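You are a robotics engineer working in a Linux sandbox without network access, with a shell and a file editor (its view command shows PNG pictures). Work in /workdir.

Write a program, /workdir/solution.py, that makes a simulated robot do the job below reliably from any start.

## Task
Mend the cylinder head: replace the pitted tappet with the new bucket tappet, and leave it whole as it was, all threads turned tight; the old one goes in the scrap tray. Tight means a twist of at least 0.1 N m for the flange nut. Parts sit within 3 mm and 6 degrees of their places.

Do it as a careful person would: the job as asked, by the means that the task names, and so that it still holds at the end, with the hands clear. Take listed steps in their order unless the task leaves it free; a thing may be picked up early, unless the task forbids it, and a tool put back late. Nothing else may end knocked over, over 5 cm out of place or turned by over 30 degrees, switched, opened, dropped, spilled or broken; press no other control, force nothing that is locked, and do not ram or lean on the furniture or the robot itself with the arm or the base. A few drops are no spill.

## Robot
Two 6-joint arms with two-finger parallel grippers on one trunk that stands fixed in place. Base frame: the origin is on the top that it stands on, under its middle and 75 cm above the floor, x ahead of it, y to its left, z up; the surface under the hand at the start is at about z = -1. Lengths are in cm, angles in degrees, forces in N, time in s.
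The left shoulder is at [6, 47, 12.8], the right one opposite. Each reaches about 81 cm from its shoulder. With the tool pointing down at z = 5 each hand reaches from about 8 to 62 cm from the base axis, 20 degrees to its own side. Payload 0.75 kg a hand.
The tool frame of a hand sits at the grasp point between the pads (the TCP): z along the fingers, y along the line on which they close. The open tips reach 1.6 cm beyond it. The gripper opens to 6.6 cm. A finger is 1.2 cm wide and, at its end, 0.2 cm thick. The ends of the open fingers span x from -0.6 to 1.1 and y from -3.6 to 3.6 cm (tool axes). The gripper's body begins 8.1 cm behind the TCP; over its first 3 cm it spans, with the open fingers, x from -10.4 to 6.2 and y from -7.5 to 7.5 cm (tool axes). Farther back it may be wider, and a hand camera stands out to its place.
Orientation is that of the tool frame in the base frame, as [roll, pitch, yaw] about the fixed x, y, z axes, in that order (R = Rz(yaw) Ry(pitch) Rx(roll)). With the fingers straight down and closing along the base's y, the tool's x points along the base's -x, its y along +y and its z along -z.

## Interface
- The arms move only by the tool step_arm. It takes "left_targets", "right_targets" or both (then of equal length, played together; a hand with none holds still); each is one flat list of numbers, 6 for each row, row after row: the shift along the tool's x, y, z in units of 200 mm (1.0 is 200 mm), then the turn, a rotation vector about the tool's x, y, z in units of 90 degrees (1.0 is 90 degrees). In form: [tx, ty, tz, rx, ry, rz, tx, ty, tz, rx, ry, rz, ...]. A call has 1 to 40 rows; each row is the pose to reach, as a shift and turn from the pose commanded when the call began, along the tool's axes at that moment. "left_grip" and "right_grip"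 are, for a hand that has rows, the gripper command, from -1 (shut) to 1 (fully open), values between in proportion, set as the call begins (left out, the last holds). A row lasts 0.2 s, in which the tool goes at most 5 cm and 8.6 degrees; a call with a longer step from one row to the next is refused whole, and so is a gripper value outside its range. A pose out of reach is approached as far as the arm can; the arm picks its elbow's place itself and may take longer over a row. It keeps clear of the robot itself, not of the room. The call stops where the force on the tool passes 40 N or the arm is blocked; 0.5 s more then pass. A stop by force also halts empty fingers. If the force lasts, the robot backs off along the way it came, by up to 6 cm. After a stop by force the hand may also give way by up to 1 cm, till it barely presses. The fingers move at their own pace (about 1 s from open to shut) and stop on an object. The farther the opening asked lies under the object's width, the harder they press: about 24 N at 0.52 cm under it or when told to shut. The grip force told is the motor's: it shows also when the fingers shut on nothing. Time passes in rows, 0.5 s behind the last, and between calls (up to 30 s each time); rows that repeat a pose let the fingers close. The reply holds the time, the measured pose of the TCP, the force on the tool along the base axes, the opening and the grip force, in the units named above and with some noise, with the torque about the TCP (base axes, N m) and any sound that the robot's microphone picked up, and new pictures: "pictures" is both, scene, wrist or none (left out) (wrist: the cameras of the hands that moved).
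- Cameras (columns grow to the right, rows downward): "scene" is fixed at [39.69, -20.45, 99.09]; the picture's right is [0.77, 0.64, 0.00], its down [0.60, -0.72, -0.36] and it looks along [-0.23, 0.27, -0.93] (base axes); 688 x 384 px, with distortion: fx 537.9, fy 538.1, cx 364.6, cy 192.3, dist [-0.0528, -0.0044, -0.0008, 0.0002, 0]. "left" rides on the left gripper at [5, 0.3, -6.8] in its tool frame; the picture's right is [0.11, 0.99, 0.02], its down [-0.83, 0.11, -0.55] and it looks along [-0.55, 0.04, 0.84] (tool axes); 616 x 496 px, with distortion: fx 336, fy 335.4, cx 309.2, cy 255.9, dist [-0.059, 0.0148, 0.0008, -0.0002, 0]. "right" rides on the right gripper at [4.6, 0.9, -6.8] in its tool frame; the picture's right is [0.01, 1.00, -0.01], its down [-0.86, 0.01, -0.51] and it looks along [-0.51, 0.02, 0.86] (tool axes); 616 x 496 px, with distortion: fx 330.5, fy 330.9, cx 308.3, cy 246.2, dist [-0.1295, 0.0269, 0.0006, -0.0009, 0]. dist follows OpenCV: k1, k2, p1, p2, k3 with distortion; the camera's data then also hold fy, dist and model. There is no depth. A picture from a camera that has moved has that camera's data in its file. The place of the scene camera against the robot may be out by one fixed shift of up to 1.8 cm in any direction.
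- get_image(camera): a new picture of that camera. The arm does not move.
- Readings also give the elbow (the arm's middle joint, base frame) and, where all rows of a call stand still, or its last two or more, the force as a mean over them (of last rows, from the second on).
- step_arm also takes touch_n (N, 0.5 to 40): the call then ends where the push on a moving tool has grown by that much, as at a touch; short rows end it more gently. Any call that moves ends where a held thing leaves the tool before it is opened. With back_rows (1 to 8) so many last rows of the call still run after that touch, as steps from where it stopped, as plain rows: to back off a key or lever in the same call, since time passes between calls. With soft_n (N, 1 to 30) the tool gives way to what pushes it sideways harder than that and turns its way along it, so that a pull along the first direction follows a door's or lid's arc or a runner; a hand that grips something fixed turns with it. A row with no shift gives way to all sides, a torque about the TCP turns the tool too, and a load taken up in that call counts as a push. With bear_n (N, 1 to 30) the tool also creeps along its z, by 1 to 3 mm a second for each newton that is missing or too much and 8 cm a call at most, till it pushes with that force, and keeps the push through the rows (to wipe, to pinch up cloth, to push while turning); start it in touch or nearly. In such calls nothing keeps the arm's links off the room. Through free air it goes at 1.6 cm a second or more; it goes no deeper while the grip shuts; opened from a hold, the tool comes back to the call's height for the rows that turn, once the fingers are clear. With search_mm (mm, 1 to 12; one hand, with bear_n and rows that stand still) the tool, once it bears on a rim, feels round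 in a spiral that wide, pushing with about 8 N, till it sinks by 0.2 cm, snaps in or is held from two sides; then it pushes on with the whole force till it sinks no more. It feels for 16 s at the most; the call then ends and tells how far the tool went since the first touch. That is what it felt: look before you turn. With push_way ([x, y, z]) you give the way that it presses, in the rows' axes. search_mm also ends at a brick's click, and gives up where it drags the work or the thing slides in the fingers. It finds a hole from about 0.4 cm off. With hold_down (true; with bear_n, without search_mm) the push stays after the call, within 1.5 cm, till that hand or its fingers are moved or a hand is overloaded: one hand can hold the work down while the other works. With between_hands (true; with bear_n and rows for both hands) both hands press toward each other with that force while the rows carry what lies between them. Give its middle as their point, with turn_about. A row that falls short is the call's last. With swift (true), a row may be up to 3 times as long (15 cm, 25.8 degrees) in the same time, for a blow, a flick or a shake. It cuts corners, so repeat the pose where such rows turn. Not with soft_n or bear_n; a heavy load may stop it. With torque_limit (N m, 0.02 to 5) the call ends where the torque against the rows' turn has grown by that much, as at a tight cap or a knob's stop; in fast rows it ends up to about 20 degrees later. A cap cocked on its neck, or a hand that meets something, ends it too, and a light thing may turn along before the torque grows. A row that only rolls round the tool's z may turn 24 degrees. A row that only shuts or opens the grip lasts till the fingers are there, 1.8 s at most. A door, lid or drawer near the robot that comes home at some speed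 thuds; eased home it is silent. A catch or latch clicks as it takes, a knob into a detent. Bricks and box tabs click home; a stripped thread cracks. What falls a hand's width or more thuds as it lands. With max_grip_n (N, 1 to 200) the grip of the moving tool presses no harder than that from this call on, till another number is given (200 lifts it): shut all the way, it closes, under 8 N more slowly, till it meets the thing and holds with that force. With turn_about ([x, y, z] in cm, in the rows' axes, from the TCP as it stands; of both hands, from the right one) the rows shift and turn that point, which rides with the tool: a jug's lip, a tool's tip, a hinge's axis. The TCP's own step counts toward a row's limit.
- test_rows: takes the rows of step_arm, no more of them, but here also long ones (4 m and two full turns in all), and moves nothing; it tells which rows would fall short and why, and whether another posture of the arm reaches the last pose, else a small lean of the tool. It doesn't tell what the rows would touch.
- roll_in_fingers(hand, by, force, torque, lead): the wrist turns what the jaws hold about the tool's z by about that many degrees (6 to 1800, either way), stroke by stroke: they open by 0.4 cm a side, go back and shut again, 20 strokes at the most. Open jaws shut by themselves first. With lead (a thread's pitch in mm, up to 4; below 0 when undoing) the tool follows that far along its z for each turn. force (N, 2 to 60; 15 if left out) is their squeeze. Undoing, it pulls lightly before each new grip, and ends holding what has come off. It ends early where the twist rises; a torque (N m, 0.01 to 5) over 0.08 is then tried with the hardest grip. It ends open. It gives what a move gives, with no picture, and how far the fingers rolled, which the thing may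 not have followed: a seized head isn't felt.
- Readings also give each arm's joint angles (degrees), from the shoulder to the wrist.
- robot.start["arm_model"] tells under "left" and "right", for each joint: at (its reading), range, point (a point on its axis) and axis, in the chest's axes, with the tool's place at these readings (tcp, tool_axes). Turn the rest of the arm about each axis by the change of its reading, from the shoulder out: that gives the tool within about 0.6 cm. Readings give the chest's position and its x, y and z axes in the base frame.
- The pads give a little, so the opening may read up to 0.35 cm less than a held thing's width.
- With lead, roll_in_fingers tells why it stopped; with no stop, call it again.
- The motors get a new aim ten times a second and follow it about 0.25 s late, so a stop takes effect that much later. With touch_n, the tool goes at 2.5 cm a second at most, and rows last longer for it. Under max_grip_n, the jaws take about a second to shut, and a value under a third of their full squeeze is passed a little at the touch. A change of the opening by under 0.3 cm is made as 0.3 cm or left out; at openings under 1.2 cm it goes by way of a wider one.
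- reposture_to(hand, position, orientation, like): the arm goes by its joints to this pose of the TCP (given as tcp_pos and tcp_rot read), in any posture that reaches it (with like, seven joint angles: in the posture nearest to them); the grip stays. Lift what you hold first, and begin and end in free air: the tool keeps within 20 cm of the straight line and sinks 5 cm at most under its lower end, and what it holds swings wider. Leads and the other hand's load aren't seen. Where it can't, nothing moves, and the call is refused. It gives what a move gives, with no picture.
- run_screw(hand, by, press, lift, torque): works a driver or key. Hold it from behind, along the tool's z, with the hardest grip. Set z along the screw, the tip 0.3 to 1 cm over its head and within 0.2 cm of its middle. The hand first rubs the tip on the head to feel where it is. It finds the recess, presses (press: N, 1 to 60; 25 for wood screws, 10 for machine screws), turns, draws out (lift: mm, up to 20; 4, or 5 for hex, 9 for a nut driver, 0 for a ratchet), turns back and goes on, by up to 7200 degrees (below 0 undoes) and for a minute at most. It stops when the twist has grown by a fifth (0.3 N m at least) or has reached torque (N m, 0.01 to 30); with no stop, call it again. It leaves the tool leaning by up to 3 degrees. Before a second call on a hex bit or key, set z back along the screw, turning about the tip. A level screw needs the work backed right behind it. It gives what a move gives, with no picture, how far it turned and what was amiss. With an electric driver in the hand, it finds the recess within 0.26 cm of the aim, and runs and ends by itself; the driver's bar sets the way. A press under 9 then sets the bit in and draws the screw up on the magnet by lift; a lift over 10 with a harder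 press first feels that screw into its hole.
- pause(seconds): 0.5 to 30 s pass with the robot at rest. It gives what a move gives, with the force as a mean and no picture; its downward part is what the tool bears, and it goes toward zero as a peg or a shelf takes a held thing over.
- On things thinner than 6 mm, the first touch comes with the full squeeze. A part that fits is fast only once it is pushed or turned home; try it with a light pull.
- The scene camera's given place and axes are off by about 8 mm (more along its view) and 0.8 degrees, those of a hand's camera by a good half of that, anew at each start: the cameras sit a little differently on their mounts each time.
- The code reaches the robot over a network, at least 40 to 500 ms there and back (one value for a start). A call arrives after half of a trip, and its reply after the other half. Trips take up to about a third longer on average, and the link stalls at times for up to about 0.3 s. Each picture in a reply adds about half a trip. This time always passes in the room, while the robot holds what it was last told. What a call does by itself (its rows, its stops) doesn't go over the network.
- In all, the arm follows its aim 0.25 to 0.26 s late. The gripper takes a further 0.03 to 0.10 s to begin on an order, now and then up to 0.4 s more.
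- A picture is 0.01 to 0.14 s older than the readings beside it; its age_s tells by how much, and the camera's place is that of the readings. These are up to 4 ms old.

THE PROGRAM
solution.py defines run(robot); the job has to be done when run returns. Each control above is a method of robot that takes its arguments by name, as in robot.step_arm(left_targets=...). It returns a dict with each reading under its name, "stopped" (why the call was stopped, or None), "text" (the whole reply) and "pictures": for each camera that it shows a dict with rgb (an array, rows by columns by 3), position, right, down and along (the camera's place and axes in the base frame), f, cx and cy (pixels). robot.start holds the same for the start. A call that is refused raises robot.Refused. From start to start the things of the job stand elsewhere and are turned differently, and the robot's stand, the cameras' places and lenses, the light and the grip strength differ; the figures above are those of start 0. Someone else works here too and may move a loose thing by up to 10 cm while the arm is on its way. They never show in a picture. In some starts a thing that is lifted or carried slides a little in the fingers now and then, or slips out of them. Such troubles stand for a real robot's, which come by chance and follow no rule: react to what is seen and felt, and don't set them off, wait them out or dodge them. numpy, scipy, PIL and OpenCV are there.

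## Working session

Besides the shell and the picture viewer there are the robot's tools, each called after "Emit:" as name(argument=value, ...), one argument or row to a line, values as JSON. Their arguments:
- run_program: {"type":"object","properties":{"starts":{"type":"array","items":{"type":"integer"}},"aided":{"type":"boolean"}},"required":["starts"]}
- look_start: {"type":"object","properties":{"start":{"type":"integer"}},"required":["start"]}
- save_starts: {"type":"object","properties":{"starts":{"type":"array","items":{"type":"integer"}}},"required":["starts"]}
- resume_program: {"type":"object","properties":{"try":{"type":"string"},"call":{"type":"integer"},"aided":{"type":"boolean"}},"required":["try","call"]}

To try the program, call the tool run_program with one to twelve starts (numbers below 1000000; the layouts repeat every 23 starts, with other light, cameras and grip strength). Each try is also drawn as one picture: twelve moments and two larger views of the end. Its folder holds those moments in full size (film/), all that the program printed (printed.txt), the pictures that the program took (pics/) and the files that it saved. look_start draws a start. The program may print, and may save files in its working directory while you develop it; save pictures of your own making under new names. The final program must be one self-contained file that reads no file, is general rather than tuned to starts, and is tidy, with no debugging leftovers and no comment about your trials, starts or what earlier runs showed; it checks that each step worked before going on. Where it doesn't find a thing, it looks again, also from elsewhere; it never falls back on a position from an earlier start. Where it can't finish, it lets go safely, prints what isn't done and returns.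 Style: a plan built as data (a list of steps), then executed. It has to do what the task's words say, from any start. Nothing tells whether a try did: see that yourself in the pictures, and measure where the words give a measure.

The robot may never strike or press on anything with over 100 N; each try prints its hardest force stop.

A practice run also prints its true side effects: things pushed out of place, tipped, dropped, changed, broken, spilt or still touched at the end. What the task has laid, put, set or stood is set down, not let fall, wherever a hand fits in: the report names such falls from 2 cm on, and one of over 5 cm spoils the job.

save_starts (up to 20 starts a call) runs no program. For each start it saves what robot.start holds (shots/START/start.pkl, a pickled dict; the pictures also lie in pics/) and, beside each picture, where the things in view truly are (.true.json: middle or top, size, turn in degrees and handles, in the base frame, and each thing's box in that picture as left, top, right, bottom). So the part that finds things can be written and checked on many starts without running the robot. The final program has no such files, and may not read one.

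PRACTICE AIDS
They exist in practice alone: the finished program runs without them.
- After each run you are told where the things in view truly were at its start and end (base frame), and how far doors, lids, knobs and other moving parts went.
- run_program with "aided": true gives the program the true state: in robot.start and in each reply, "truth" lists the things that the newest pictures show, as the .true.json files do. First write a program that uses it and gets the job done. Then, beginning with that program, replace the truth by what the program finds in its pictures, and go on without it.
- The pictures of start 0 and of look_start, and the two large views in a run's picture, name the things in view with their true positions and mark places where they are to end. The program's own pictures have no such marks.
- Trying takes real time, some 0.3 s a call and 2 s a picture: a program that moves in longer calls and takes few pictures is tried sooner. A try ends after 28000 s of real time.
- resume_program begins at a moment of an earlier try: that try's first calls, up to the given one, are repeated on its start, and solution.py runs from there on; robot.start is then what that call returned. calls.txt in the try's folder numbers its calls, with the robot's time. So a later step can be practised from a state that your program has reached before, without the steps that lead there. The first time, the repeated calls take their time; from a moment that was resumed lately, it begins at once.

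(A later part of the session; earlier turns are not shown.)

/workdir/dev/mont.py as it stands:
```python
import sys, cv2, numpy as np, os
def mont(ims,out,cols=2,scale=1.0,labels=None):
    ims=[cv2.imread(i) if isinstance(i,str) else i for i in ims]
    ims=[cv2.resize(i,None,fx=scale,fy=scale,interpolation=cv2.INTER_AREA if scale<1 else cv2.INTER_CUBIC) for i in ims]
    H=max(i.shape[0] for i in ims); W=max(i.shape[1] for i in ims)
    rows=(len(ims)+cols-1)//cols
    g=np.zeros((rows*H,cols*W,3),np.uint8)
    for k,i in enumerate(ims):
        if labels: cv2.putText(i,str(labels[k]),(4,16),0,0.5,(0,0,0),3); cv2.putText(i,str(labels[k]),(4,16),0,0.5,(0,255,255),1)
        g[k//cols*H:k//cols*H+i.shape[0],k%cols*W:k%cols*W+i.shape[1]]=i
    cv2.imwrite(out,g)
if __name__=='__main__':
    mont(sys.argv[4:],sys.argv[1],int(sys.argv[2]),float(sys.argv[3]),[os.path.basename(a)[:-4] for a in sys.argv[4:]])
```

```bash
cd /workdir
cat > dev/core.py <<'E'
import numpy as np, cv2, pickle, time
from scipy.spatial.transform import Rotation
from scipy.optimize import least_squares

def rotation(vector):
    return cv2.Rodrigues(np.asarray(vector, float))[0]
def rotation_vector(matrix):
    return Rotation.from_matrix(matrix).as_rotvec()
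def frame(position=(0, 0, 0), axes=np.eye(3)):
    T = np.eye(4); T[:3, :3] = axes; T[:3, 3] = position
    return T
def turn(axis, degrees):
    return rotation(np.eye(3)["xyz".index(axis)] * np.radians(degrees))
def down(yaw=0.0, lean=0.0):
    return turn("z", yaw) @ np.diag([-1.0, 1.0, -1.0]) @ turn("y", lean)
def carry(T, points):
    return np.asarray(points, float) @ T[:3, :3].T + T[:3, 3]
inv = np.linalg.inv

class Chain:
    USED = [0, 1, 3, 4, 5, 6]
    def __init__(self, model, chest):
        self.zero = np.radians(np.array(model["at"])[self.USED])
        self.limits = np.radians(np.array(model["range"])[self.USED])
        self.points = np.array(model["point"])[self.USED] + chest
        axes = np.array(model["axis"])[self.USED]
        self.axes = axes / np.linalg.norm(axes, axis=1)[:, None]
        self.tool = frame(np.array(model["tcp"]) + chest, Rotation.from_matrix(np.array(model["tool_axes"]).T).as_matrix())
    def links(self, q):
        T, out = np.eye(4), []
        for axis, point, angle in zip(self.axes, self.points, q - self.zero):
            R = rotation(axis * angle)
            T = T @ frame(point - R @ point, R)
            out.append(T)
        return out
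    def pose(self, q):
        return self.links(q)[-1] @ self.tool
    def jacobian(self, q):
        links = self.links(q)
        T = links[-1] @ self.tool
        axes = np.array([L[:3, :3] @ a for L, a in zip(links, self.axes)])
        points = np.array([carry(L, p) for L, p in zip(links, self.points)])
        return T, np.vstack([np.cross(axes, T[:3, 3] - points).T, axes.T])
    def solve(self, goal, q, held=()):
        q = q.copy()
        weight = np.array([1, 1, 1, 2.0, 2.0, 2.0]) if held else np.array([1, 1, 1, 20.0, 20.0, 20.0])
        free = [j for j in range(6) if j not in held]
        for _ in range(40):
            T, J = self.jacobian(q)
            error = np.r_[goal[:3, 3] - T[:3, 3], rotation_vector(goal[:3, :3] @ T[:3, :3].T)] * weight
            J = (J * weight[:, None])[:, free]
            step = np.linalg.solve(J.T @ J + 0.01 * np.eye(len(free)), J.T @ error)
            q[free] += step * min(1.0, 0.3 / (np.abs(step).max() + 1e-12))
            if np.abs(step).max() < 1e-5:
                break
        return q

class Arm:
    def __init__(self, robot, side):
        self.robot, self.side = robot, side
        self.chain = Chain(robot.start["arm_model"][side], np.array(robot.start["chest position"]))
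        self.play = np.radians([0.2, 1.1, 0.65, 0.25, 0.38, 0.25])
        self.wound = np.zeros(6)
        self.log = []
        self.take(robot.start)
    def take(self, reply):
        self.reply = reply
        self.read = frame(reply[self.side + "_tcp_pos"], Rotation.from_euler("xyz", reply[self.side + "_tcp_rot"], degrees=True).as_matrix())
        self.q = self.chain.solve(self.read, np.radians(np.array(reply[self.side + "_joint angles"])[Chain.USED]))
        self.opening = reply[self.side + "_opening"]
        self.log.append(reply)
        return reply
    def send(self, poses, origin, grip=None, look=False, **options):
        rows = [np.r_[D[:3, 3] / 20, np.degrees(rotation_vector(D[:3, :3])) / 90] for D in inv(origin) @ np.array(poses)]
        options[self.side + "_targets"] = [round(float(v), 6) for v in np.ravel(rows)]
        if grip is not None:
            options[self.side + "_grip"] = float(np.clip(grip / 3.3 - 1, -1, 1))
        if look:
            options["pictures"] = "wrist" if look is True else look
        return self.take(self.robot.step_arm(**options))
    def grip(self, opening, rows=1, **options):
        return self.send([np.eye(4)] * rows, np.eye(4), grip=opening, **options)
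    def move(self, goal, pace=3.0, **options):
        start, q0 = self.read, self.q
        shift = goal[:3, 3] - start[:3, 3]
        twist = rotation_vector(goal[:3, :3] @ start[:3, :3].T)
        count = int(min(37, max(1, np.ceil(max(np.linalg.norm(shift) / pace, np.degrees(np.linalg.norm(twist)) / 6)))))
        end = self.chain.solve(goal, q0)
        held = (1,) if abs(end[1] - q0[1]) < np.radians(0.5) else ()
        q, wound, poses = q0, self.wound.copy(), []
        for part in np.linspace(0, 1, count + 1)[1:]:
            ahead = self.chain.solve(frame(start[:3, 3] + part * shift, rotation(part * twist) @ start[:3, :3]), q, held)
            moving = np.abs(ahead - q) * count > np.radians([0.03, 0.05, 0.04, 0.06, 0.06, 0.25])
            wound = np.where(moving, np.sign(ahead - q) * self.play, np.clip(wound, -0.5 * self.play, 0.5 * self.play))
            if not poses and count > 1:
                poses.append(self.chain.pose(q + wound))
            q = ahead
            poses.append(self.chain.pose(q + wound))
        before = self.wound
        reply = self.send(poses + poses[-1:], self.chain.pose(q0 + before), **options)
        left = q + wound - self.q
        moved = moving & ((np.abs(self.q - q0) > np.radians(0.1)) | (count > 3))
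        if count <= 2 and not reply["stopped"]:
            flipped = moved & (np.sign(wound) * before < -0.2 * self.play)
            self.play = np.where(flipped, np.maximum(self.play + 0.2 * (left * np.sign(wound) - self.play), 0.001), self.play)
        self.wound = np.where(moved, np.sign(wound) * self.play, left)
        stuck = moving & ~moved
        self.wound = np.where(stuck, np.clip(self.wound, -self.play, self.play), self.wound)
        self.miss = np.degrees(q - self.q)
        return reply
    def error(self, goal):
        return goal[:3, 3] - self.read[:3, 3], np.degrees(rotation_vector(goal[:3, :3] @ self.read[:3, :3].T))
E
cat > dev/exp1.py <<'E'
def run(robot):
    np.set_printoptions(precision=2,suppress=True,linewidth=170)
    A={h:Arm(robot,h) for h in('left','right')}
    def go(a,p,R,**k):
        g=frame(p,R); r=a.move(g,**k); print(a.side,np.array(p),*a.error(g),a.miss,r['stopped'])
    for h,s in(('left',1),('right',-1)):
        p=A[h].read[:3,3]
        go(A[h],[p[0],p[1],33],down())
        go(A[h],[22,s*34,33],down())
    A['left'].log.append(robot.get_image(camera='scene'))
    for h,s in(('right',-1),('left',1)):
        a=A[h]
        go(a,[24,s*27,32],down(0,20),look=True)
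        go(a,[14,s*24,30],down(0,25),look=True)
        go(a,[4,s*24,28],down(0,25),look=True)
        go(a,[16,s*16,32],down(0,20))
        go(a,[26,s*8,32],down(0,20),look=True)
        y=-7 if s<0 else 1
        go(a,[17,y,27],down(0,15),look=True)
        go(a,[15,y,22],down(0,0),look=True)
        go(a,[15,y,22],down(45,0),look=True,grip=5)
        go(a,[15,y+2,22],down(90,0),look=True,grip=4)
        go(a,[15,y,22],down(-45,0),look=True,grip=3)
        go(a,[15,y-3,22],down(-90,0),look=True,grip=2)
        go(a,[16,y+5*s,19],down(0,0),look=True,grip=1.3)
        go(a,[16,y-5*s,19],down(0,0),look=True,grip=0)
        go(a,[20,y,19],down(0,0),look=True,grip=6.6)
        rng=np.random.default_rng(1)
        for k in range(3):
            p=np.array([15,y,19])+rng.normal(size=3)*[1,1,.5]
            for i in range(4): go(a,p,down())
            go(a,p-[0,0,1],down(),pace=.3)
        go(a,[17,y,30],down())
        go(a,[22,s*34,33],down())
        print(np.degrees(a.play))
    pickle.dump({h:A[h].log for h in A},open('log.pkl','wb'))
E
cat dev/core.py dev/exp1.py > solution.py
```

```text
(no output)
```

Emit:
run_program(
  starts=[0,3,8,14],
  aided=true,
)

```text
start 0: the program ran to its end; ended at 129 s after 67 calls; force stops 0; side effects: none; picture: runs/007_start0/film.png
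truly, at the start (base frame, cm): bucket tappet middle [13.3, -15.1, 7.9], turned 93.0 degrees; bucket tappet middle [13.1, -11.4, 7.9], turned 93.0 degrees; bucket tappet middle [29.9, 6.3, 0.3], turned 49.0 degrees; bucket tappet middle [12.5, 1.7, 7.9], turned 93.0 degrees; bucket tappet middle [12.4, 5.4, 7.9], turned 93.0 degrees; camshaft middle [12.9, -6.4, 10.8], turned 93.0 degrees; cam bearing cap middle [13.0, -9.1, 11.5], turned 93.0 degrees; cam bearing cap middle [12.6, -0.6, 11.5], turned 93.0 degrees; flange nut middle [15.1, -9.0, 13.2], turned -100.0 degrees; flange nut middle [10.9, -9.1, 13.1], turned -119.0 degrees; flange nut middle [14.7, -0.5, 13.0], turned 93.0 degrees; flange nut middle [10.5, -0.7, 13.0], turned 93.0 degrees; pitted tappet middle [12.7, -3.0, 7.9], turned 93.0 degrees; scrap tray top [8.6, 18.5, -0.6], turned 167.0 degrees; camshaft rest middle [24.3, -37.2, 1.1], turned 73.0 degrees; red scrap tray middle [8.6, 18.5, 0.3], turned -13.0 degrees
truly, at the end (base frame, cm): bucket tappet middle [13.3, -15.1, 7.9], turned 93.0 degrees; bucket tappet middle [13.1, -11.4, 7.9], turned 93.0 degrees; bucket tappet middle [29.9, 6.3, 0.3], turned 49.0 degrees; bucket tappet middle [12.5, 1.7, 7.9], turned 93.0 degrees; bucket tappet middle [12.4, 5.4, 7.9], turned 93.0 degrees; camshaft middle [12.9, -6.4, 10.8], turned 93.0 degrees; cam bearing cap middle [13.0, -9.1, 11.5], turned 93.0 degrees; cam bearing cap middle [12.6, -0.6, 11.5], turned 93.0 degrees; flange nut middle [15.1, -9.0, 13.2], turned -100.0 degrees; flange nut middle [10.9, -9.1, 13.1], turned -119.0 degrees; flange nut middle [14.7, -0.5, 13.0], turned 93.0 degrees; flange nut middle [10.5, -0.7, 13.0], turned 93.0 degrees; pitted tappet middle [12.7, -3.0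, 7.9], turned 93.0 degrees; scrap tray top [8.6, 18.5, -0.6], turned 167.0 degrees; camshaft rest middle [24.3, -37.2, 1.1], turned 73.0 degrees; red scrap tray middle [8.6, 18.5, 0.3], turned -13.0 degrees
4  0.34 -0.01  0.32] None
left [15  1 22] [-0.18  0.13 -0.4 ] [ 1.13 -0.28 -0.01] [ 0.4   0.1   0.61 -0.51  0.02  0.33] None
left [15  3 22] [ 0.01 -0.29  0.34] [-0.9  0.4 -0.1] [-0.19  0.07 -0.77  0.57 -0.11 -0.24] None
left [15  1 22] [ 0.3   0.07 -0.24] [ 0.14 -0.42  0.4 ] [-0.19 -0.06  0.56 -0.45 -0.44  0.15] None
left [15 -2 22] [-0.23  0.05  0.01] [-0.   0.6 -0.4] [ 0.01 -0.16  0.26  0.61  0.01 -0.26] None
left [16  6 19] [-0.02 -0.22  0.15] [ 0.3 -0.9 -0. ] [ 0.55  0.44 -0.92 -0.95  0.54  0.61] None
left [16 -4 19] [-0.02 -0.1   0.14] [-0.3  0.5 -0.2] [-0.17  0.17 -0.57  0.56  0.2  -0.27] None
left [20  1 19] [-0.11  0.43  0.01] [-0.2 -0.4  0.2] [ 0.11 -1.35  2.16 -0.32 -1.12  0.29] None
left [15.35  1.82 19.17] [-0.06 -0.11  0.26] [ 0.2  0.4 -0.1] [-0.05  0.42 -1.14  0.35  0.99 -0.15] None
left [15.35  1.82 19.17] [ 0.02  0.04 -0.31] [ 0.6  0.2 -0.1] [-0.06 -0.03  0.65  0.08 -0.53 -0.16] None
left [15.35  1.82 19.17] [ 0.09  0.05 -0.07] [ 0.6  0.  -0.1] [-0.06 -0.01  0.16 -0.12 -0.06 -0.17] None
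left [15.35  1.82 19.17] [-0.07  0.01 -0.06] [ 0.6  0.  -0.1] [ 0.14  0.01  0.1  -0.12 -0.01  0.04] None
left [15.35  1.82 18.17] [ 0.1  -0.17  0.56] [0.  0.2 0.2] [-0.16 -0.01 -1.04  0.2   0.57  0.03] None
left [13.7   1.91 19.22] [ 0.07  0.13 -0.5 ] [-0.1 -0.  -0.3] [-0.12  0.14  0.74  0.02 -0.36 -0.42] None
left [13.7   1.91 19.22] [-0.08  0.11 -0.27] [-0.2 -0.1  0.2] [ 0.11 -0.09  0.65 -0.06 -0.33  0.31] None
left [13.7   1.91 19.22] [ 0.06 -0.05  0.07] [-0.7 -0.1  0.2] [-0.07  0.03 -0.19  0.02  0.01  0.13] None
left [13.7   1.91 19.22] [-0.13  0.07 -0.16] [-0.3 -0.  -0.1] [ 0.13 -0.02  0.33  0.05 -0.09  0.03] None
left [13.7   1.91 18.22] [ 0.05 -0.11  0.24] [-0.9 -0.  -0.1] [-0.1  -0.02 -0.44  0.15  0.1  -0.2 ] None
left [14.46  1.58 19.18] [ 0.08 -0.08 -0.18] [-0.   0.1 -0.2] [-0.13  0.21  0.01  0.1  -0.21 -0.32] None
left [14.46  1.58 19.18] [ 0.05 -0.04 -0.1 ] [ 0.1  0.1 -0.2] [-0.09 -0.02  0.22  0.08 -0.35 -0.29] None
left [14.46  1.58 19.18] [-0.08  0.01  0.36] [ 0.3 -0.2  0.3] [ 0.2  -0.05 -0.62 -0.25  0.68  0.5 ] None
left [14.46  1.58 19.18] [-0.09 -0.02 -0.36] [ 0.2  0.3 -0.1] [-0.    0.04  0.62  0.26 -0.6  -0.1 ] None
left [14.46  1.58 18.18] [ 0.1  -0.01  0.01] [ 0.2  0.2 -0.1] [-0.19  0.04 -0.09  0.16  0.03 -0.3 ] None
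left [17  1 30] [-0.03 -0.08  0.07] [ 0.  -0.2 -0.1] [ 0.14  0.63 -1.32 -0.23  0.64 -0.07] None
left [22 34 33] [ 0.01 -0.48 -0.16] [ 1.5  0.1 -0.1] [ 2.15  1.05 -0.45 -1.21  0.38  1.63] None
[0.15 1.14 0.38 0.15 0.19 0.17]

start 3: the program ran to its end; ended at 122 s after 67 calls; force stops 0; side effects: none; picture: runs/007_start3/film.png
truly, at the start (base frame, cm): bucket tappet middle [16.2, 3.9, 8.3], turned -98.0 degrees; bucket tappet middle [15.1, -4.8, 8.3], turned -98.0 degrees; bucket tappet middle [14.6, -8.6, 8.3], turned -98.0 degrees; bucket tappet middle [-8.1, -35.3, 0.3], turned 86.0 degrees; bucket tappet middle [13.4, -17.3, 8.3], turned -98.0 degrees; camshaft middle [15.0, -5.1, 11.4], turned -98.0 degrees; cam bearing cap middle [15.4, -2.4, 12.1], turned -98.0 degrees; cam bearing cap middle [14.3, -11.1, 12.1], turned -98.0 degrees; flange nut middle [13.2, -2.1, 13.7], turned 127.0 degrees; flange nut middle [17.6, -2.7, 13.7], turned -98.0 degrees; flange nut middle [12.1, -10.8, 13.7], turned 79.0 degrees; flange nut middle [16.4, -11.4, 13.8], turned -71.0 degrees; pitted tappet middle [13.9, -13.6, 8.3], turned -98.0 degrees; scrap tray top [16.2, -29.4, -0.6], turned -107.0 degrees; red scrap tray middle [16.2, -29.4, 0.2], turned 73.0 degrees; shampoo bottle middle [38.4, 79.9, 5.1], turned -98.0 degrees
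truly, at the end (base frame, cm): bucket tappet middle [16.2, 3.9, 8.3], turned -98.0 degrees; bucket tappet middle [15.7, 0.1, 8.3], turned -98.0 degrees; bucket tappet middle [15.1, -4.8, 8.3], turned -98.0 degrees; bucket tappet middle [14.6, -8.6, 8.3], turned -98.0 degrees; bucket tappet middle [-8.1, -35.3, 0.3], turned 86.0 degrees; bucket tappet middle [13.4, -17.3, 8.3], turned -98.0 degrees; camshaft middle [15.0, -5.1, 11.4], turned -98.0 degrees; cam bearing cap middle [15.4, -2.4, 12.1], turned -98.0 degrees; cam bearing cap middle [14.3, -11.1, 12.1], turned -98.0 degrees; flange nut middle [13.2, -2.1, 13.7], turned 127.0 degrees; flange nut middle [17.6, -2.7, 13.7], turned -98.0 degrees; flange nut middle [12.1, -10.8, 13.7], turned 79.0 degrees; flange nut middle [16.4, -11.4, 13.8], turned -71.0 degrees; pitted tappet middle [13.9, -13.6, 8.3], turned -98.0 degrees; scrap tray top [16.2, -29.4, -0.6], turned -107.0 degrees; red scrap tray middle [16.2, -29.4, 0.2], turned 73.0 degrees
0.03  0.46 -0.98  0.16  0.24 -0.01] None
left [15  1 22] [-0.15  0.23 -0.65] [ 1.56 -0.   -0.01] [ 0.25  0.03  1.19 -0.31 -0.2   0.2 ] None
left [15  3 22] [-0.04 -0.29  0.48] [-0.8 -0.3 -0.4] [ 0.19  0.04 -0.99 -0.14  0.1  -0.23] None
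left [15  1 22] [ 0.15  0.13 -0.15] [-0.28 -0.28  0.5 ] [-0.12 -0.59  1.22 -0.22 -0.96  0.35] None
left [15 -2 22] [-0.12 -0.12  0.05] [-0.   0.5 -0.2] [-0.04  0.43 -0.84  0.5   0.49 -0.13] None
left [16  6 19] [0.19 0.   0.04] [ 0.4 -0.5 -0.3] [ 0.02  0.27 -0.46 -0.58  0.46 -0.24] None
left [16 -4 19] [-0.11  0.2   0.02] [-0.2  0.2  0.2] [-0.01 -0.94  1.63  0.24 -0.84  0.23] None
left [20  1 19] [-0.01 -0.16  0.23] [-0.1  0.   0.3] [ 0.05  0.31 -0.93  0.03  0.53  0.36] None
left [15.35  1.82 19.17] [ 0.11 -0.01 -0.01] [ 0.   0.  -0.2] [-0.13  0.07 -0.07 -0.    0.01 -0.33] None
left [15.35  1.82 19.17] [-0.09 -0.05 -0.02] [ 0.   0.  -0.3] [ 0.13 -0.    0.05 -0.   -0.13 -0.17] None
left [15.35  1.82 19.17] [ 0.06 -0.01 -0.01] [ 0.  0. -0.] [-0.07 -0.02  0.06 -0.   -0.12 -0.07] None
left [15.35  1.82 19.17] [ 0.06 -0.01 -0.01] [ 0.  -0.   0.1] [-0.07 -0.    0.03  0.   -0.08  0.03] None
left [15.35  1.82 18.17] [ 0.02  0.11 -0.18] [0.4 0.1 0.2] [-0.05  0.04  0.3   0.02  0.01  0.15] None
left [13.7   1.91 19.22] [-0.06  0.04 -0.52] [ 0.5  0.1 -0.2] [ 0.06  0.28  0.57  0.02 -0.33 -0.14] None
left [13.7   1.91 19.22] [ 0.1  -0.07  0.12] [ 0.2 -0.   0. ] [-0.09  0.07 -0.34 -0.03  0.11 -0.09] None
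left [13.7   1.91 19.22] [0.01 0.01 0.12] [0.4 0.1 0. ] [-0.02 -0.04 -0.17  0.03  0.17 -0.02] None
left [13.7   1.91 19.22] [-0.06  0.06  0.02] [0.6 0.1 0. ] [ 0.07  0.02 -0.07 -0.    0.27  0.07] None
left [13.7   1.91 18.22] [ 0.01 -0.02  0.15] [ 0.4 -0.   0. ] [ 0.03 -0.01 -0.28 -0.07  0.23  0.03] None
left [14.46  1.58 19.18] [-0.16  0.03  0.09] [-0.4  0.2 -0. ] [ 0.07 -0.41  0.45  0.27 -0.4   0.07] None
left [14.46  1.58 19.18] [-0.09  0.03  0.06] [-0.4 -0.1  0. ] [ 0.11 -0.02 -0.09 -0.02  0.22  0.11] None
left [14.46  1.58 19.18] [-0.07  0.04  0.06] [-0.4 -0.1  0.1] [ 0.08 -0.01 -0.1  -0.02  0.24  0.18] None
left [14.46  1.58 19.18] [ 0.11  0.02 -0.12] [-0.5 -0.1  0.1] [-0.14  0.03  0.17 -0.01 -0.16 -0.04] None
left [14.46  1.58 18.18] [-0.02 -0.08 -0.07] [-0.8 -0.2  0.1] [ 0.06 -0.07  0.23 -0.05 -0.47  0.16] None
left [17  1 30] [-0.07  0.05  0.14] [ 0.1 -0.1 -0. ] [ 0.12  0.29 -0.85 -0.14  0.63  0.05] None
left [22 34 33] [ 0.04 -0.5  -0.2 ] [ 1.4 -0.1  0.2] [ 2.19  0.94 -0.29 -1.26  0.1   1.94] None
[0.14 1.02 0.38 0.19 0.21 0.21]

start 8: the program ran to its end; ended at 123 s after 67 calls; force stops 1, the hardest at 40 N; side effects: none; picture: runs/007_start8/film.png
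truly, at the start (base frame, cm): bucket tappet middle [15.5, -10.5, 9.0], turned 85.0 degrees; bucket tappet middle [15.9, -5.5, 9.0], turned 85.0 degrees; bucket tappet middle [16.2, -1.7, 9.0], turned 85.0 degrees; bucket tappet middle [24.2, -2.1, 1.1], turned 38.0 degrees; bucket tappet middle [16.9, 7.0, 9.0], turned 85.0 degrees; camshaft middle [15.9, -5.2, 12.0], turned 85.0 degrees; cam bearing cap middle [15.7, -8.0, 12.8], turned 85.0 degrees; cam bearing cap middle [16.4, 0.7, 12.8], turned 85.0 degrees; flange nut middle [17.9, -8.2, 14.3], turned 85.0 degrees; flange nut middle [13.5, -7.8, 14.3], turned 85.0 degrees; flange nut middle [18.6, 0.6, 14.5], turned -55.0 degrees; flange nut middle [14.2, 0.9, 14.4], turned -37.0 degrees; pitted tappet middle [16.6, 3.2, 9.0], turned 85.0 degrees; scrap tray top [28.7, 19.0, 0.2], turned 22.0 degrees; red scrap tray middle [28.7, 19.0, 1.0], turned -158.0 degrees; camshaft rest middle [29.8, -29.0, 1.8], turned 98.0 degrees
truly, at the end (base frame, cm): bucket tappet middle [15.2, -14.2, 9.0], turned 85.0 degrees; bucket tappet middle [15.5, -10.5, 9.0], turned 85.0 degrees; bucket tappet middle [15.9, -5.5, 9.0], turned 85.0 degrees; bucket tappet middle [16.2, -1.7, 9.0], turned 85.0 degrees; bucket tappet middle [24.2, -2.1, 1.1], turned 38.0 degrees; bucket tappet middle [16.9, 7.0, 9.0], turned 85.0 degrees; camshaft middle [15.9, -5.2, 12.0], turned 85.0 degrees; cam bearing cap middle [15.7, -8.0, 12.8], turned 85.0 degrees; cam bearing cap middle [16.4, 0.7, 12.8], turned 85.0 degrees; flange nut middle [17.9, -8.2, 14.3], turned 85.0 degrees; flange nut middle [13.5, -7.8, 14.3], turned 85.0 degrees; flange nut middle [18.6, 0.6, 14.5], turned -55.0 degrees; flange nut middle [14.2, 0.9, 14.4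], turned -37.0 degrees; pitted tappet middle [16.6, 3.2, 9.0], turned 85.0 degrees; scrap tray top [28.7, 19.0, 0.2], turned 22.0 degrees; camshaft rest middle [29.8, -29.0, 1.8], turned 98.0 degrees
0.17 -0.    0.16 -0.1  -0.01] None
left [15  1 22] [ 0.08 -0.04 -0.15] [-0.14 -0.14 -0.1 ] [-0.04  0.12  0.1  -0.11 -0.18 -0.15] None
left [15  3 22] [-0.05 -0.07 -0.06] [ 0.   0.2 -0. ] [-0.01  0.15 -0.11  0.2   0.    0.01] None
left [15  1 22] [ 0.22 -0.02 -0.05] [-0.21 -0.21  0.2 ] [-0.19 -0.08  0.22 -0.17 -0.39 -0.01] None
left [15 -2 22] [-0.09  0.12  0.04] [ 0.2 -0.1 -0.1] [ 0.13 -0.2   0.26 -0.14  0.12  0.  ] None
left [16  6 19] [-0.04 -0.09  0.  ] [0.5 0.3 0. ] [-0.    0.54 -0.76  0.17  0.78 -0.01] None
left [16 -4 19] [0.06 0.08 0.09] [-0.6 -0.2 -0.2] [-0.05 -0.94  1.49 -0.09 -1.18 -0.27] None
left [20  1 19] [-0.24 -0.01  0.21] [0.  0.1 0.1] [ 0.24 -0.1  -0.25  0.1   0.37  0.34] None
left [15.35  1.82 19.17] [ 0.19  0.02 -0.08] [-0.   0.1 -0.1] [-0.27  0.05  0.09  0.1  -0.12 -0.37] None
left [15.35  1.82 19.17] [-0.    0.03  0.06] [0.1 0.1 0.4] [-0.04 -0.03 -0.07  0.08  0.15  0.37] None
left [15.35  1.82 19.17] [ 0.01 -0.05 -0.16] [ 0.1 -0.4 -0.2] [ 0.18  0.09  0.17 -0.41 -0.27 -0.02] None
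left [15.35  1.82 19.17] [-0.13 -0.02  0.31] [-0.   0.4 -0.1] [-0.   -0.07 -0.48  0.39  0.48 -0.1 ] None
left [15.35  1.82 18.17] [ 0.15  0.01 -0.1 ] [ 0.1 -0.1 -0. ] [-0.13  0.05  0.13 -0.12 -0.17 -0.13] None
left [13.7   1.91 19.22] [-0.   -0.   -0.32] [0.1 0.4 0. ] [-0.16  0.13  0.41  0.38 -0.37 -0.15] None
left [13.7   1.91 19.22] [-0.    0.02  0.06] [ 0.4  0.  -0.1] [ 0.03  0.14 -0.33 -0.07  0.42 -0.07] None
left [13.7   1.91 19.22] [ 0.02 -0.04 -0.06] [ 0.2  0.  -0.1] [ 0.   -0.01  0.13 -0.03 -0.27 -0.1 ] None
left [13.7   1.91 19.22] [-0.    0.06 -0.03] [ 0.5  0.  -0.1] [ 0.03  0.    0.05 -0.08  0.12 -0.07] None
left [13.7   1.91 18.22] [ 0.02 -0.01  0.02] [ 0.3  0.  -0.1] [ 0.   -0.02 -0.01 -0.05 -0.04 -0.09] None
left [14.46  1.58 19.18] [ 0.05 -0.04  0.09] [-0.1 -0.1 -0.1] [-0.02  0.02 -0.21 -0.08  0.07 -0.12] None
left [14.46  1.58 19.18] [ 0.01  0.05 -0.09] [-0.   0.1 -0.1] [-0.07 -0.11  0.34  0.1  -0.24 -0.17] None
left [14.46  1.58 19.18] [ 0.06 -0.06  0.1 ] [-0.3 -0.3 -0.1] [ 0.04 -0.02 -0.17 -0.24 -0.04 -0.06] None
left [14.46  1.58 19.18] [ 0.03 -0.04 -0.01] [-0.2 -0.1  0.1] [-0.    0.05 -0.05 -0.06 -0.06  0.09] None
left [14.46  1.58 18.18] [ 0.01 -0.04  0.05] [-0.3 -0.1  0.1] [ 0.01 -0.09  0.04 -0.04 -0.18  0.11] None
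left [17  1 30] [-0.01  0.1   0.32] [-0.5 -0.2  0.2] [ 0.02 -0.63  0.45 -0.09 -0.35  0.17] None
left [22 34 33] [ 0.15 -0.5  -0.18] [ 1.8   0.6  -0.09] [ 1.89  1.61 -0.81 -1.13  0.77  1.4 ] None
[0.11 1.1  0.36 0.07 0.07 0.07]

start 14: the program ran to its end; ended at 119 s after 67 calls; force stops 0; side effects: none; picture: runs/007_start14/film.png
truly, at the start (base frame, cm): bucket tappet middle [14.5, 4.6, 9.1], turned -90.0 degrees; bucket tappet middle [4.4, -26.4, 1.2], turned -151.0 degrees; bucket tappet middle [14.4, -12.8, 9.1], turned -90.0 degrees; bucket tappet middle [14.4, -16.5, 9.1], turned -90.0 degrees; camshaft middle [14.5, -4.4, 12.1], turned -90.0 degrees; cam bearing cap middle [14.5, -1.6, 12.9], turned -90.0 degrees; cam bearing cap middle [14.4, -10.3, 12.9], turned -90.0 degrees; flange nut middle [12.3, -1.6, 14.4], turned -90.0 degrees; flange nut middle [16.7, -1.6, 14.5], turned 116.0 degrees; flange nut middle [12.3, -10.3, 14.5], turned 109.0 degrees; flange nut middle [16.6, -10.3, 14.4], turned -90.0 degrees; pitted tappet middle [14.5, -4.1, 9.1], turned -90.0 degrees; scrap tray top [15.1, -28.6, 0.3], turned -13.0 degrees; red scrap tray middle [15.1, -28.6, 1.2], turned 167.0 degrees; cylinder head leaflet middle [34.9, -5.6, 14.0], turned -90.0 degrees
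truly, at the end (base frame, cm): bucket tappet middle [14.5, 4.6, 9.1], turned -90.0 degrees; bucket tappet middle [14.5, 0.9, 9.1], turned -90.0 degrees; bucket tappet middle [4.4, -26.4, 1.2], turned -151.0 degrees; bucket tappet middle [14.5, -7.8, 9.1], turned -90.0 degrees; bucket tappet middle [14.4, -12.8, 9.1], turned -90.0 degrees; bucket tappet middle [14.4, -16.5, 9.1], turned -90.0 degrees; camshaft middle [14.5, -4.4, 12.1], turned -90.0 degrees; cam bearing cap middle [14.5, -1.6, 12.9], turned -90.0 degrees; cam bearing cap middle [14.4, -10.3, 12.9], turned -90.0 degrees; flange nut middle [12.3, -1.6, 14.4], turned -90.0 degrees; flange nut middle [16.7, -1.6, 14.5], turned 116.0 degrees; flange nut middle [12.3, -10.3, 14.5], turned 109.0 degrees; flange nut middle [16.6, -10.3, 14.4], turned -90.0 degrees; pitted tappet middle [14.5, -4.1, 9.1], turned -90.0 degrees; scrap tray top [15.1, -28.6, 0.3], turned -13.0 degrees; red scrap tray middle [15.1, -28.6, 1.2], turned 167.0 degrees
0.18  0.43 -1.26  0.04  0.63 -0.07] None
left [15  1 22] [-0.04  0.22 -0.91] [ 1.7   0.14 -0.21] [ 0.07  0.17  1.47 -0.18 -0.44 -0.16] None
left [15  3 22] [ 0.1  -0.16  0.73] [-0.9 -0.5 -0.1] [ 0.05 -0.25 -1.03 -0.31  0.3  -0.07] None
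left [15  1 22] [ 0.22 -0.01 -0.22] [-0.35 -0.07  0.5 ] [-0.26 -0.26  0.83 -0.   -0.93  0.24] None
left [15 -2 22] [ 0.05  0.11 -0.03] [-0.1  0.2  0. ] [-0.17 -0.41  0.75  0.22 -0.41 -0.12] None
left [16  6 19] [-0.05 -0.05  0.08] [ 0.5  0.  -0.2] [ 0.14  0.4  -0.72 -0.12  0.8  -0.05] None
left [16 -4 19] [ 0.16  0.02 -0.09] [-0.3  0.4  0.2] [-0.35 -0.28  0.67  0.46 -0.61 -0.07] None
left [20  1 19] [-0.22 -0.09  0.35] [-0.  -0.5  0.3] [ 0.48 -0.04 -0.61 -0.48  0.5   0.76] None
left [15.35  1.82 19.17] [0.02 0.03 0.01] [-0.1  0.2 -0.2] [-0.12 -0.11  0.15  0.22 -0.11 -0.32] None
left [15.35  1.82 19.17] [ 0.12 -0.04 -0.  ] [-0.3 -0.2 -0.3] [-0.07 -0.02  0.03 -0.14 -0.21 -0.37] None
left [15.35  1.82 19.17] [-0.14  0.13  0.09] [0.3 0.2 0.3] [ 0.08  0.03 -0.21  0.13  0.67  0.39] None
left [15.35  1.82 19.17] [ 0.07 -0.06  0.05] [-0.4 -0.  -0.3] [-0.1  -0.06 -0.    0.08 -0.22 -0.4 ] None
left [15.35  1.82 18.17] [ 0.1  -0.11  0.06] [-0.4 -0.1  0.2] [-0.08  0.09 -0.25 -0.02 -0.08  0.12] None
left [13.7   1.91 19.22] [-0.09  0.08 -0.22] [0.5 0.1 0.2] [0.09 0.19 0.13 0.01 0.2  0.29] None
left [13.7   1.91 19.22] [-0.07 -0.07 -0.03] [ 0.1 -0.1 -0.4] [ 0.16  0.01  0.04 -0.12 -0.21 -0.24] None
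left [13.7   1.91 19.22] [ 0.06 -0.02 -0.04] [ 0.1  0.1 -0.2] [-0.1  -0.04  0.12  0.08 -0.23 -0.3 ] None
left [13.7   1.91 19.22] [-0.    0.01  0.08] [0.3 0.1 0.4] [-0.02  0.06 -0.26  0.05  0.3   0.38] None
left [13.7   1.91 18.22] [ 0.04  0.03 -0.22] [ 0.4 -0.1 -0.4] [ 0.02  0.01  0.41 -0.16 -0.36 -0.38] None
left [14.46  1.58 19.18] [ 0.02  0.16 -0.02] [ 0.2 -0.1  0.1] [-0.01 -0.21  0.35 -0.14  0.03  0.09] None
left [14.46  1.58 19.18] [ 0.01  0.15 -0.02] [ 0.2 -0.1  0.1] [ 0.01  0.02  0.01 -0.14  0.42  0.11] None
left [14.46  1.58 19.18] [ 0.   -0.07  0.  ] [-0.5  0.   0.1] [-0.03 -0.04  0.06  0.09 -0.27  0.07] None
left [14.46  1.58 19.18] [-0.02 -0.01 -0.02] [-0.3 -0.  -0.2] [-0.    0.01  0.01  0.05 -0.03 -0.2 ] None
left [14.46  1.58 18.18] [ 0.01 -0.12  0.26] [-0.6 -0.  -0.2] [-0.04  0.01 -0.52  0.11  0.19 -0.24] None
left [17  1 30] [ 0.07 -0.03 -0.33] [ 0.2  0.1 -0.1] [-0.1  -0.6   1.86  0.06 -1.04 -0.16] None
left [22 34 33] [-0.02 -0.31 -0.15] [ 1.1 -0.1  0.1] [ 1.62  0.58 -0.13 -1.    0.13  1.37] None
[0.17 1.06 0.56 0.15 0.21 0.15]
```

```bash
cd /workdir; ls runs
```

```text
002_start1
004_start0
005_start0
006_start0
007_start0
007_start14
007_start3
007_start8
```

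```bash
cd /workdir && grep -v "None$" runs/007_start8/printed.txt; python3 - <<'E'
import pickle,numpy as np
L=pickle.load(open('runs/007_start8/log.pkl','rb'))
for h in L:
  for r in L[h]:
    if h+'_tcp_pos' in r and (np.linalg.norm(r[h+'_contact_force'])>20 or r['stopped']): print(h,r[h+'_tcp_pos'],r[h+'_contact_force'],r[h+'_joint angles'],r['stopped'])
    if r['stopped']: print(r['text'][:300])
E
python3 dev/mont.py view/a.png 4 0.55 $(ls runs/007_start14/pics/*_right.png | sed -n 2,14p) $(ls runs/007_start14/pics/*_left.png | sed -n 2,4p)
```

```text
[0.12 1.1  0.47 0.16 0.14 0.22]
left [26  8 32] [ 1.76 -0.69  0.24] [ 1.98  0.7  -0.81] [ -1.06  11.6  -20.85   2.28  11.22   2.95] stopped in row 7 (left hand): the force on the tool passed its limit at 40 N (the readings are from after the stop); the commanded pose is now the measured one
[0.11 1.1  0.36 0.07 0.07 0.07]
left [27.59, 9.27, 32.84] [-11.5, 20.2, -19.0] [60.2, 24.2, 0.0, 35.7, -0.1, 120.6, 60.3] None
left [24.24, 8.69, 31.76] [4.1, -6.3, 4.5] [56.5, 24.9, 0.0, 39.2, 20.8, 123.2, 67.3] stopped in row 7 (left hand): the force on the tool passed its limit at 40 N (the readings are from after the stop); the commanded pose is now the measured one
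clock: 74.9
left_tcp_pos: [24.24, 8.69, 31.76]
left_tcp_rot: [-177.9, -19.3, -179.9]
left_contact_force: [4.1, -6.3, 4.5]
left_torque: [-0.48, -0.26, 0.19]
left_opening: 6.61
left_grasp_force: 0.0
left_joint angles: [56.5, 24.9, 0.0, 39.2, 20.8, 123.2, 67.3]
left_elbow: [15.91, 32.01, 37.5]
left han
left [16.66, 1.26, 27.1] [-7.7, 24.3, -12.7] [71.1, 30.5, 0.0, 38.5, 15.2, 115.0, 76.7] None
left [14.95, 1.0, 21.86] [5.0, -23.5, 8.4] [79.0, 22.9, 0.0, 59.9, -0.1, 97.4, 78.9] None
left [15.05, 3.07, 22.06] [3.9, -20.6, 8.6] [78.4, 18.0, 0.0, 67.1, -0.2, 94.8, 168.4] None
left [14.78, 1.02, 22.05] [-2.7, 20.9, -9.8] [79.1, 22.9, 0.0, 59.6, 0.2, 97.8, 33.8] None
left [15.09, -2.12, 21.96] [-2.9, 25.6, -11.8] [79.4, 31.2, 0.0, 46.1, 0.1, 102.6, -10.5] None
left [15.94, -4.08, 18.91] [-4.8, 28.1, -10.5] [78.9, 37.0, 0.0, 42.1, 0.2, 101.5, 79.1] None
left [20.24, 1.01, 18.79] [6.5, -22.9, 6.2] [72.8, 25.2, 0.0, 62.2, 0.0, 92.6, 72.7] None
left [15.16, 1.8, 19.25] [4.8, -22.5, 5.8] [78.6, 20.6, 0.0, 68.6, -0.1, 90.8, 78.6] None
left [15.48, 1.84, 18.86] [4.1, -19.3, 5.8] [78.3, 20.6, 0.0, 69.4, -0.4, 89.9, 78.4] None
left [15.2, 1.81, 18.27] [4.1, -19.0, 5.8] [78.4, 20.6, 0.0, 70.5, 0.2, 88.9, 78.4] None
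left [14.41, 1.62, 19.09] [-4.6, 20.3, -8.0] [79.5, 20.8, 0.0, 68.6, 0.1, 90.7, 79.6] None
left [17.01, 0.9, 29.68] [-5.9, 23.4, -15.2] [76.5, 34.5, 0.0, 24.3, 0.1, 121.7, 76.3] None
right [26.33, -12.22, 32.7] [-8.6, -16.2, -14.2] [59.7, 14.0, 0.0, 52.0, 0.0, 114.5, 59.5] None
right [23.95, -9.53, 31.94] [-13.2, -18.3, -16.7] [56.3, 24.8, 0.0, 39.3, 21.0, 125.6, 67.3] None
right [16.89, -6.92, 26.65] [7.8, 19.5, 8.7] [68.4, 15.5, 0.0, 63.1, 14.0, 106.5, 71.6] None
right [15.92, -1.9, 18.85] [-3.8, -19.2, -7.1] [77.6, 21.2, 0.0, 68.5, 0.1, 91.0, 77.2] None
right [17.03, -6.99, 29.85] [-5.4, -17.5, -12.5] [74.5, 13.8, 0.0, 58.2, 0.1, 107.8, 74.4] None
```

View /workdir/view/a.png

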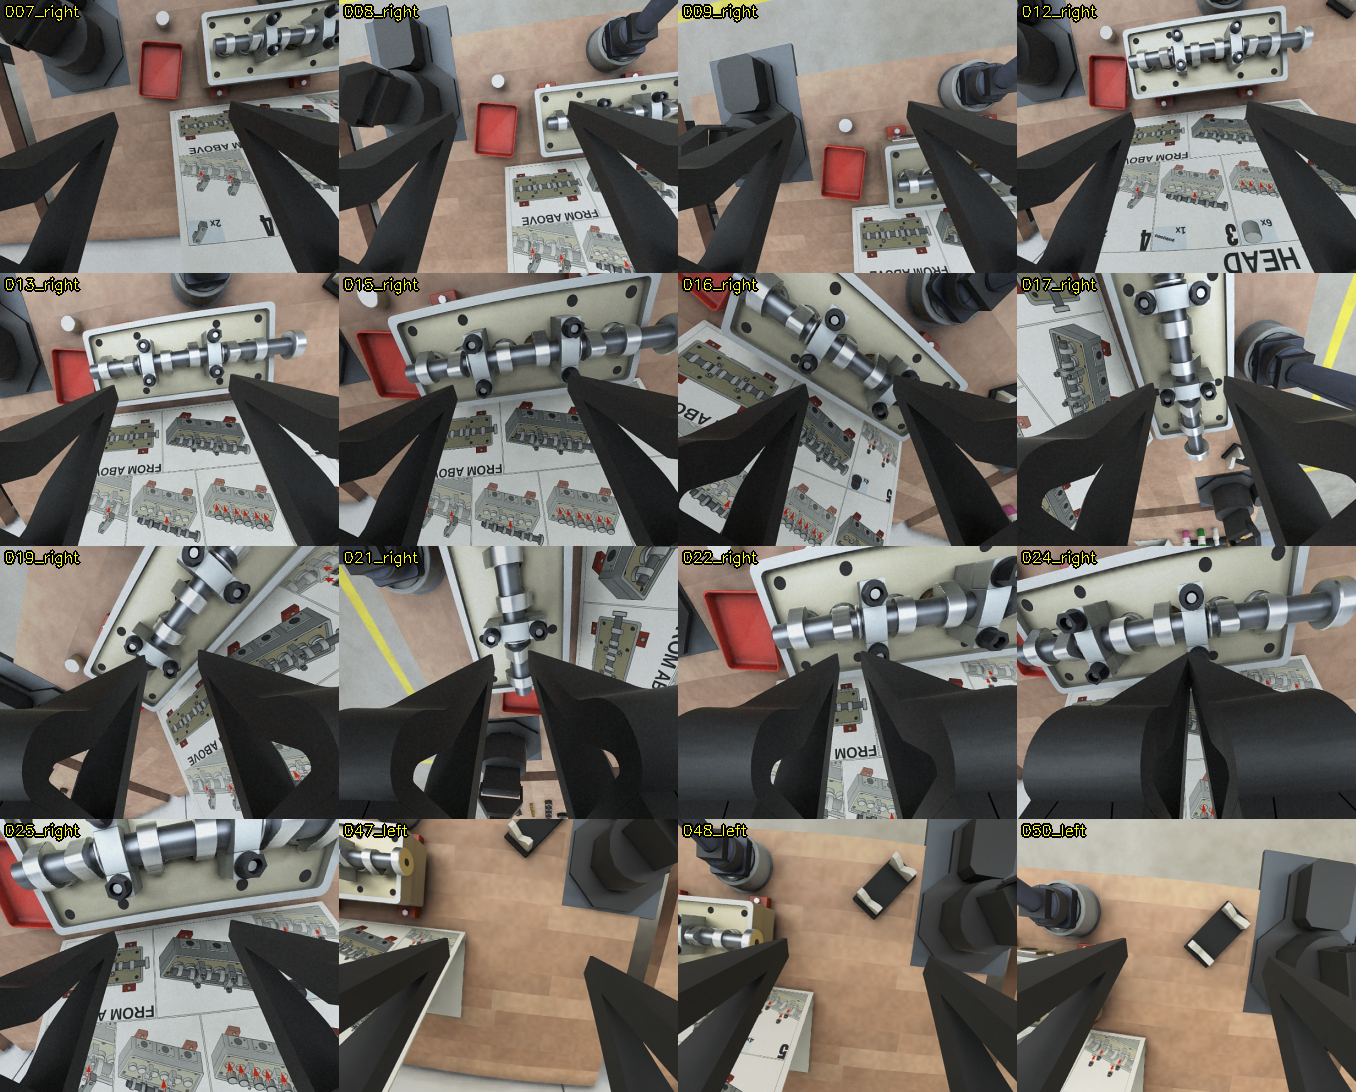

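```bash
cd /workdir
cat > dev/exp2.py <<'E'
def run(robot):
    np.set_printoptions(precision=2,suppress=True,linewidth=170)
    out=open('out.txt','w')
    A={h:Arm(robot,h) for h in('left','right')}
    A['left'].move(frame([25,34,30],down()))
    a=A['right']; a.move(frame([15,-9,30],down())); a.move(frame([15,-9,19],down()))
    cur=[np.zeros(6)]
    def T(v): return frame(v[:3],rotation(np.radians(v[3:]))@down())
    def go(*vs):
        vs=[np.array(list(v)+[0]*(6-len(v)),float) for v in vs]
        a.send([T(v) for v in vs],T(cur[0])); cur[0]=vs[-1]
        return np.r_[a.read[:3,3]-[15,-9,19],np.degrees(rotation_vector(a.read[:3,:3]@down().T))]
    O=[0,0,0]
    for name,tail in (('plain',[O]),('roll1',[O+[0,0,1.5],O]),('roll4',[O+[0,0,1.5],O+[0,0,-1.5]]*2+[O])):
        for d in ([1,0,0],[0,0,1.5]):
            res=[]
            for k in range(7):
                go(d); res.append(go(O,*tail))
            res=np.array(res); print(name,d,file=out); print(res.T,file=out)
    res=[go(O+[0,0,1.5],O) for k in range(12)]; print('wiggle\n',np.array(res).T,file=out)
    res=[go([k*.03,0,0,0,0,1.5],[k*.03,0,0]) for k in list(range(12))+list(range(10,-8,-1))]; print('steps\n',np.array(res).T[:3],file=out)
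    out.close()
E
cat dev/core.py dev/exp2.py > solution.py
```

```text
(no output)
```

Emit:
run_program(
  starts=[0],
  aided=true,
)

```text
start 0: the program ran to its end; ended at 149 s after 129 calls; force stops 0; side effects: none; picture: runs/008_start0/film.png
truly, at the start (base frame, cm): bucket tappet middle [13.3, -15.1, 7.9], turned 93.0 degrees; bucket tappet middle [13.1, -11.4, 7.9], turned 93.0 degrees; bucket tappet middle [29.9, 6.3, 0.3], turned 49.0 degrees; bucket tappet middle [12.5, 1.7, 7.9], turned 93.0 degrees; bucket tappet middle [12.4, 5.4, 7.9], turned 93.0 degrees; camshaft middle [12.9, -6.4, 10.8], turned 93.0 degrees; cam bearing cap middle [13.0, -9.1, 11.5], turned 93.0 degrees; cam bearing cap middle [12.6, -0.6, 11.5], turned 93.0 degrees; flange nut middle [15.1, -9.0, 13.2], turned -100.0 degrees; flange nut middle [10.9, -9.1, 13.1], turned -119.0 degrees; flange nut middle [14.7, -0.5, 13.0], turned 93.0 degrees; flange nut middle [10.5, -0.7, 13.0], turned 93.0 degrees; pitted tappet middle [12.7, -3.0, 7.9], turned 93.0 degrees; scrap tray top [8.6, 18.5, -0.6], turned 167.0 degrees; camshaft rest middle [24.3, -37.2, 1.1], turned 73.0 degrees; red scrap tray middle [8.6, 18.5, 0.3], turned -13.0 degrees
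truly, at the end (base frame, cm): bucket tappet middle [13.3, -15.1, 7.9], turned 93.0 degrees; bucket tappet middle [13.1, -11.4, 7.9], turned 93.0 degrees; bucket tappet middle [12.9, -6.7, 7.9], turned 93.0 degrees; bucket tappet middle [29.9, 6.3, 0.3], turned 49.0 degrees; bucket tappet middle [12.5, 1.7, 7.9], turned 93.0 degrees; bucket tappet middle [12.4, 5.4, 7.9], turned 93.0 degrees; camshaft middle [12.9, -6.4, 10.8], turned 93.0 degrees; cam bearing cap middle [13.0, -9.1, 11.5], turned 93.0 degrees; cam bearing cap middle [12.6, -0.6, 11.5], turned 93.0 degrees; flange nut middle [15.1, -9.0, 13.2], turned -100.0 degrees; flange nut middle [10.9, -9.1, 13.1], turned -119.0 degrees; flange nut middle [14.7, -0.5, 13.0], turned 93.0 degrees; flange nut middle [10.5, -0.7, 13.0], turned 93.0 degrees; pitted tappet middle [12.7, -3.0, 7.9], turned 93.0 degrees; scrap tray top [8.6, 18.5, -0.6], turned 167.0 degrees; camshaft rest middle [24.3, -37.2, 1.1], turned 73.0 degrees
```

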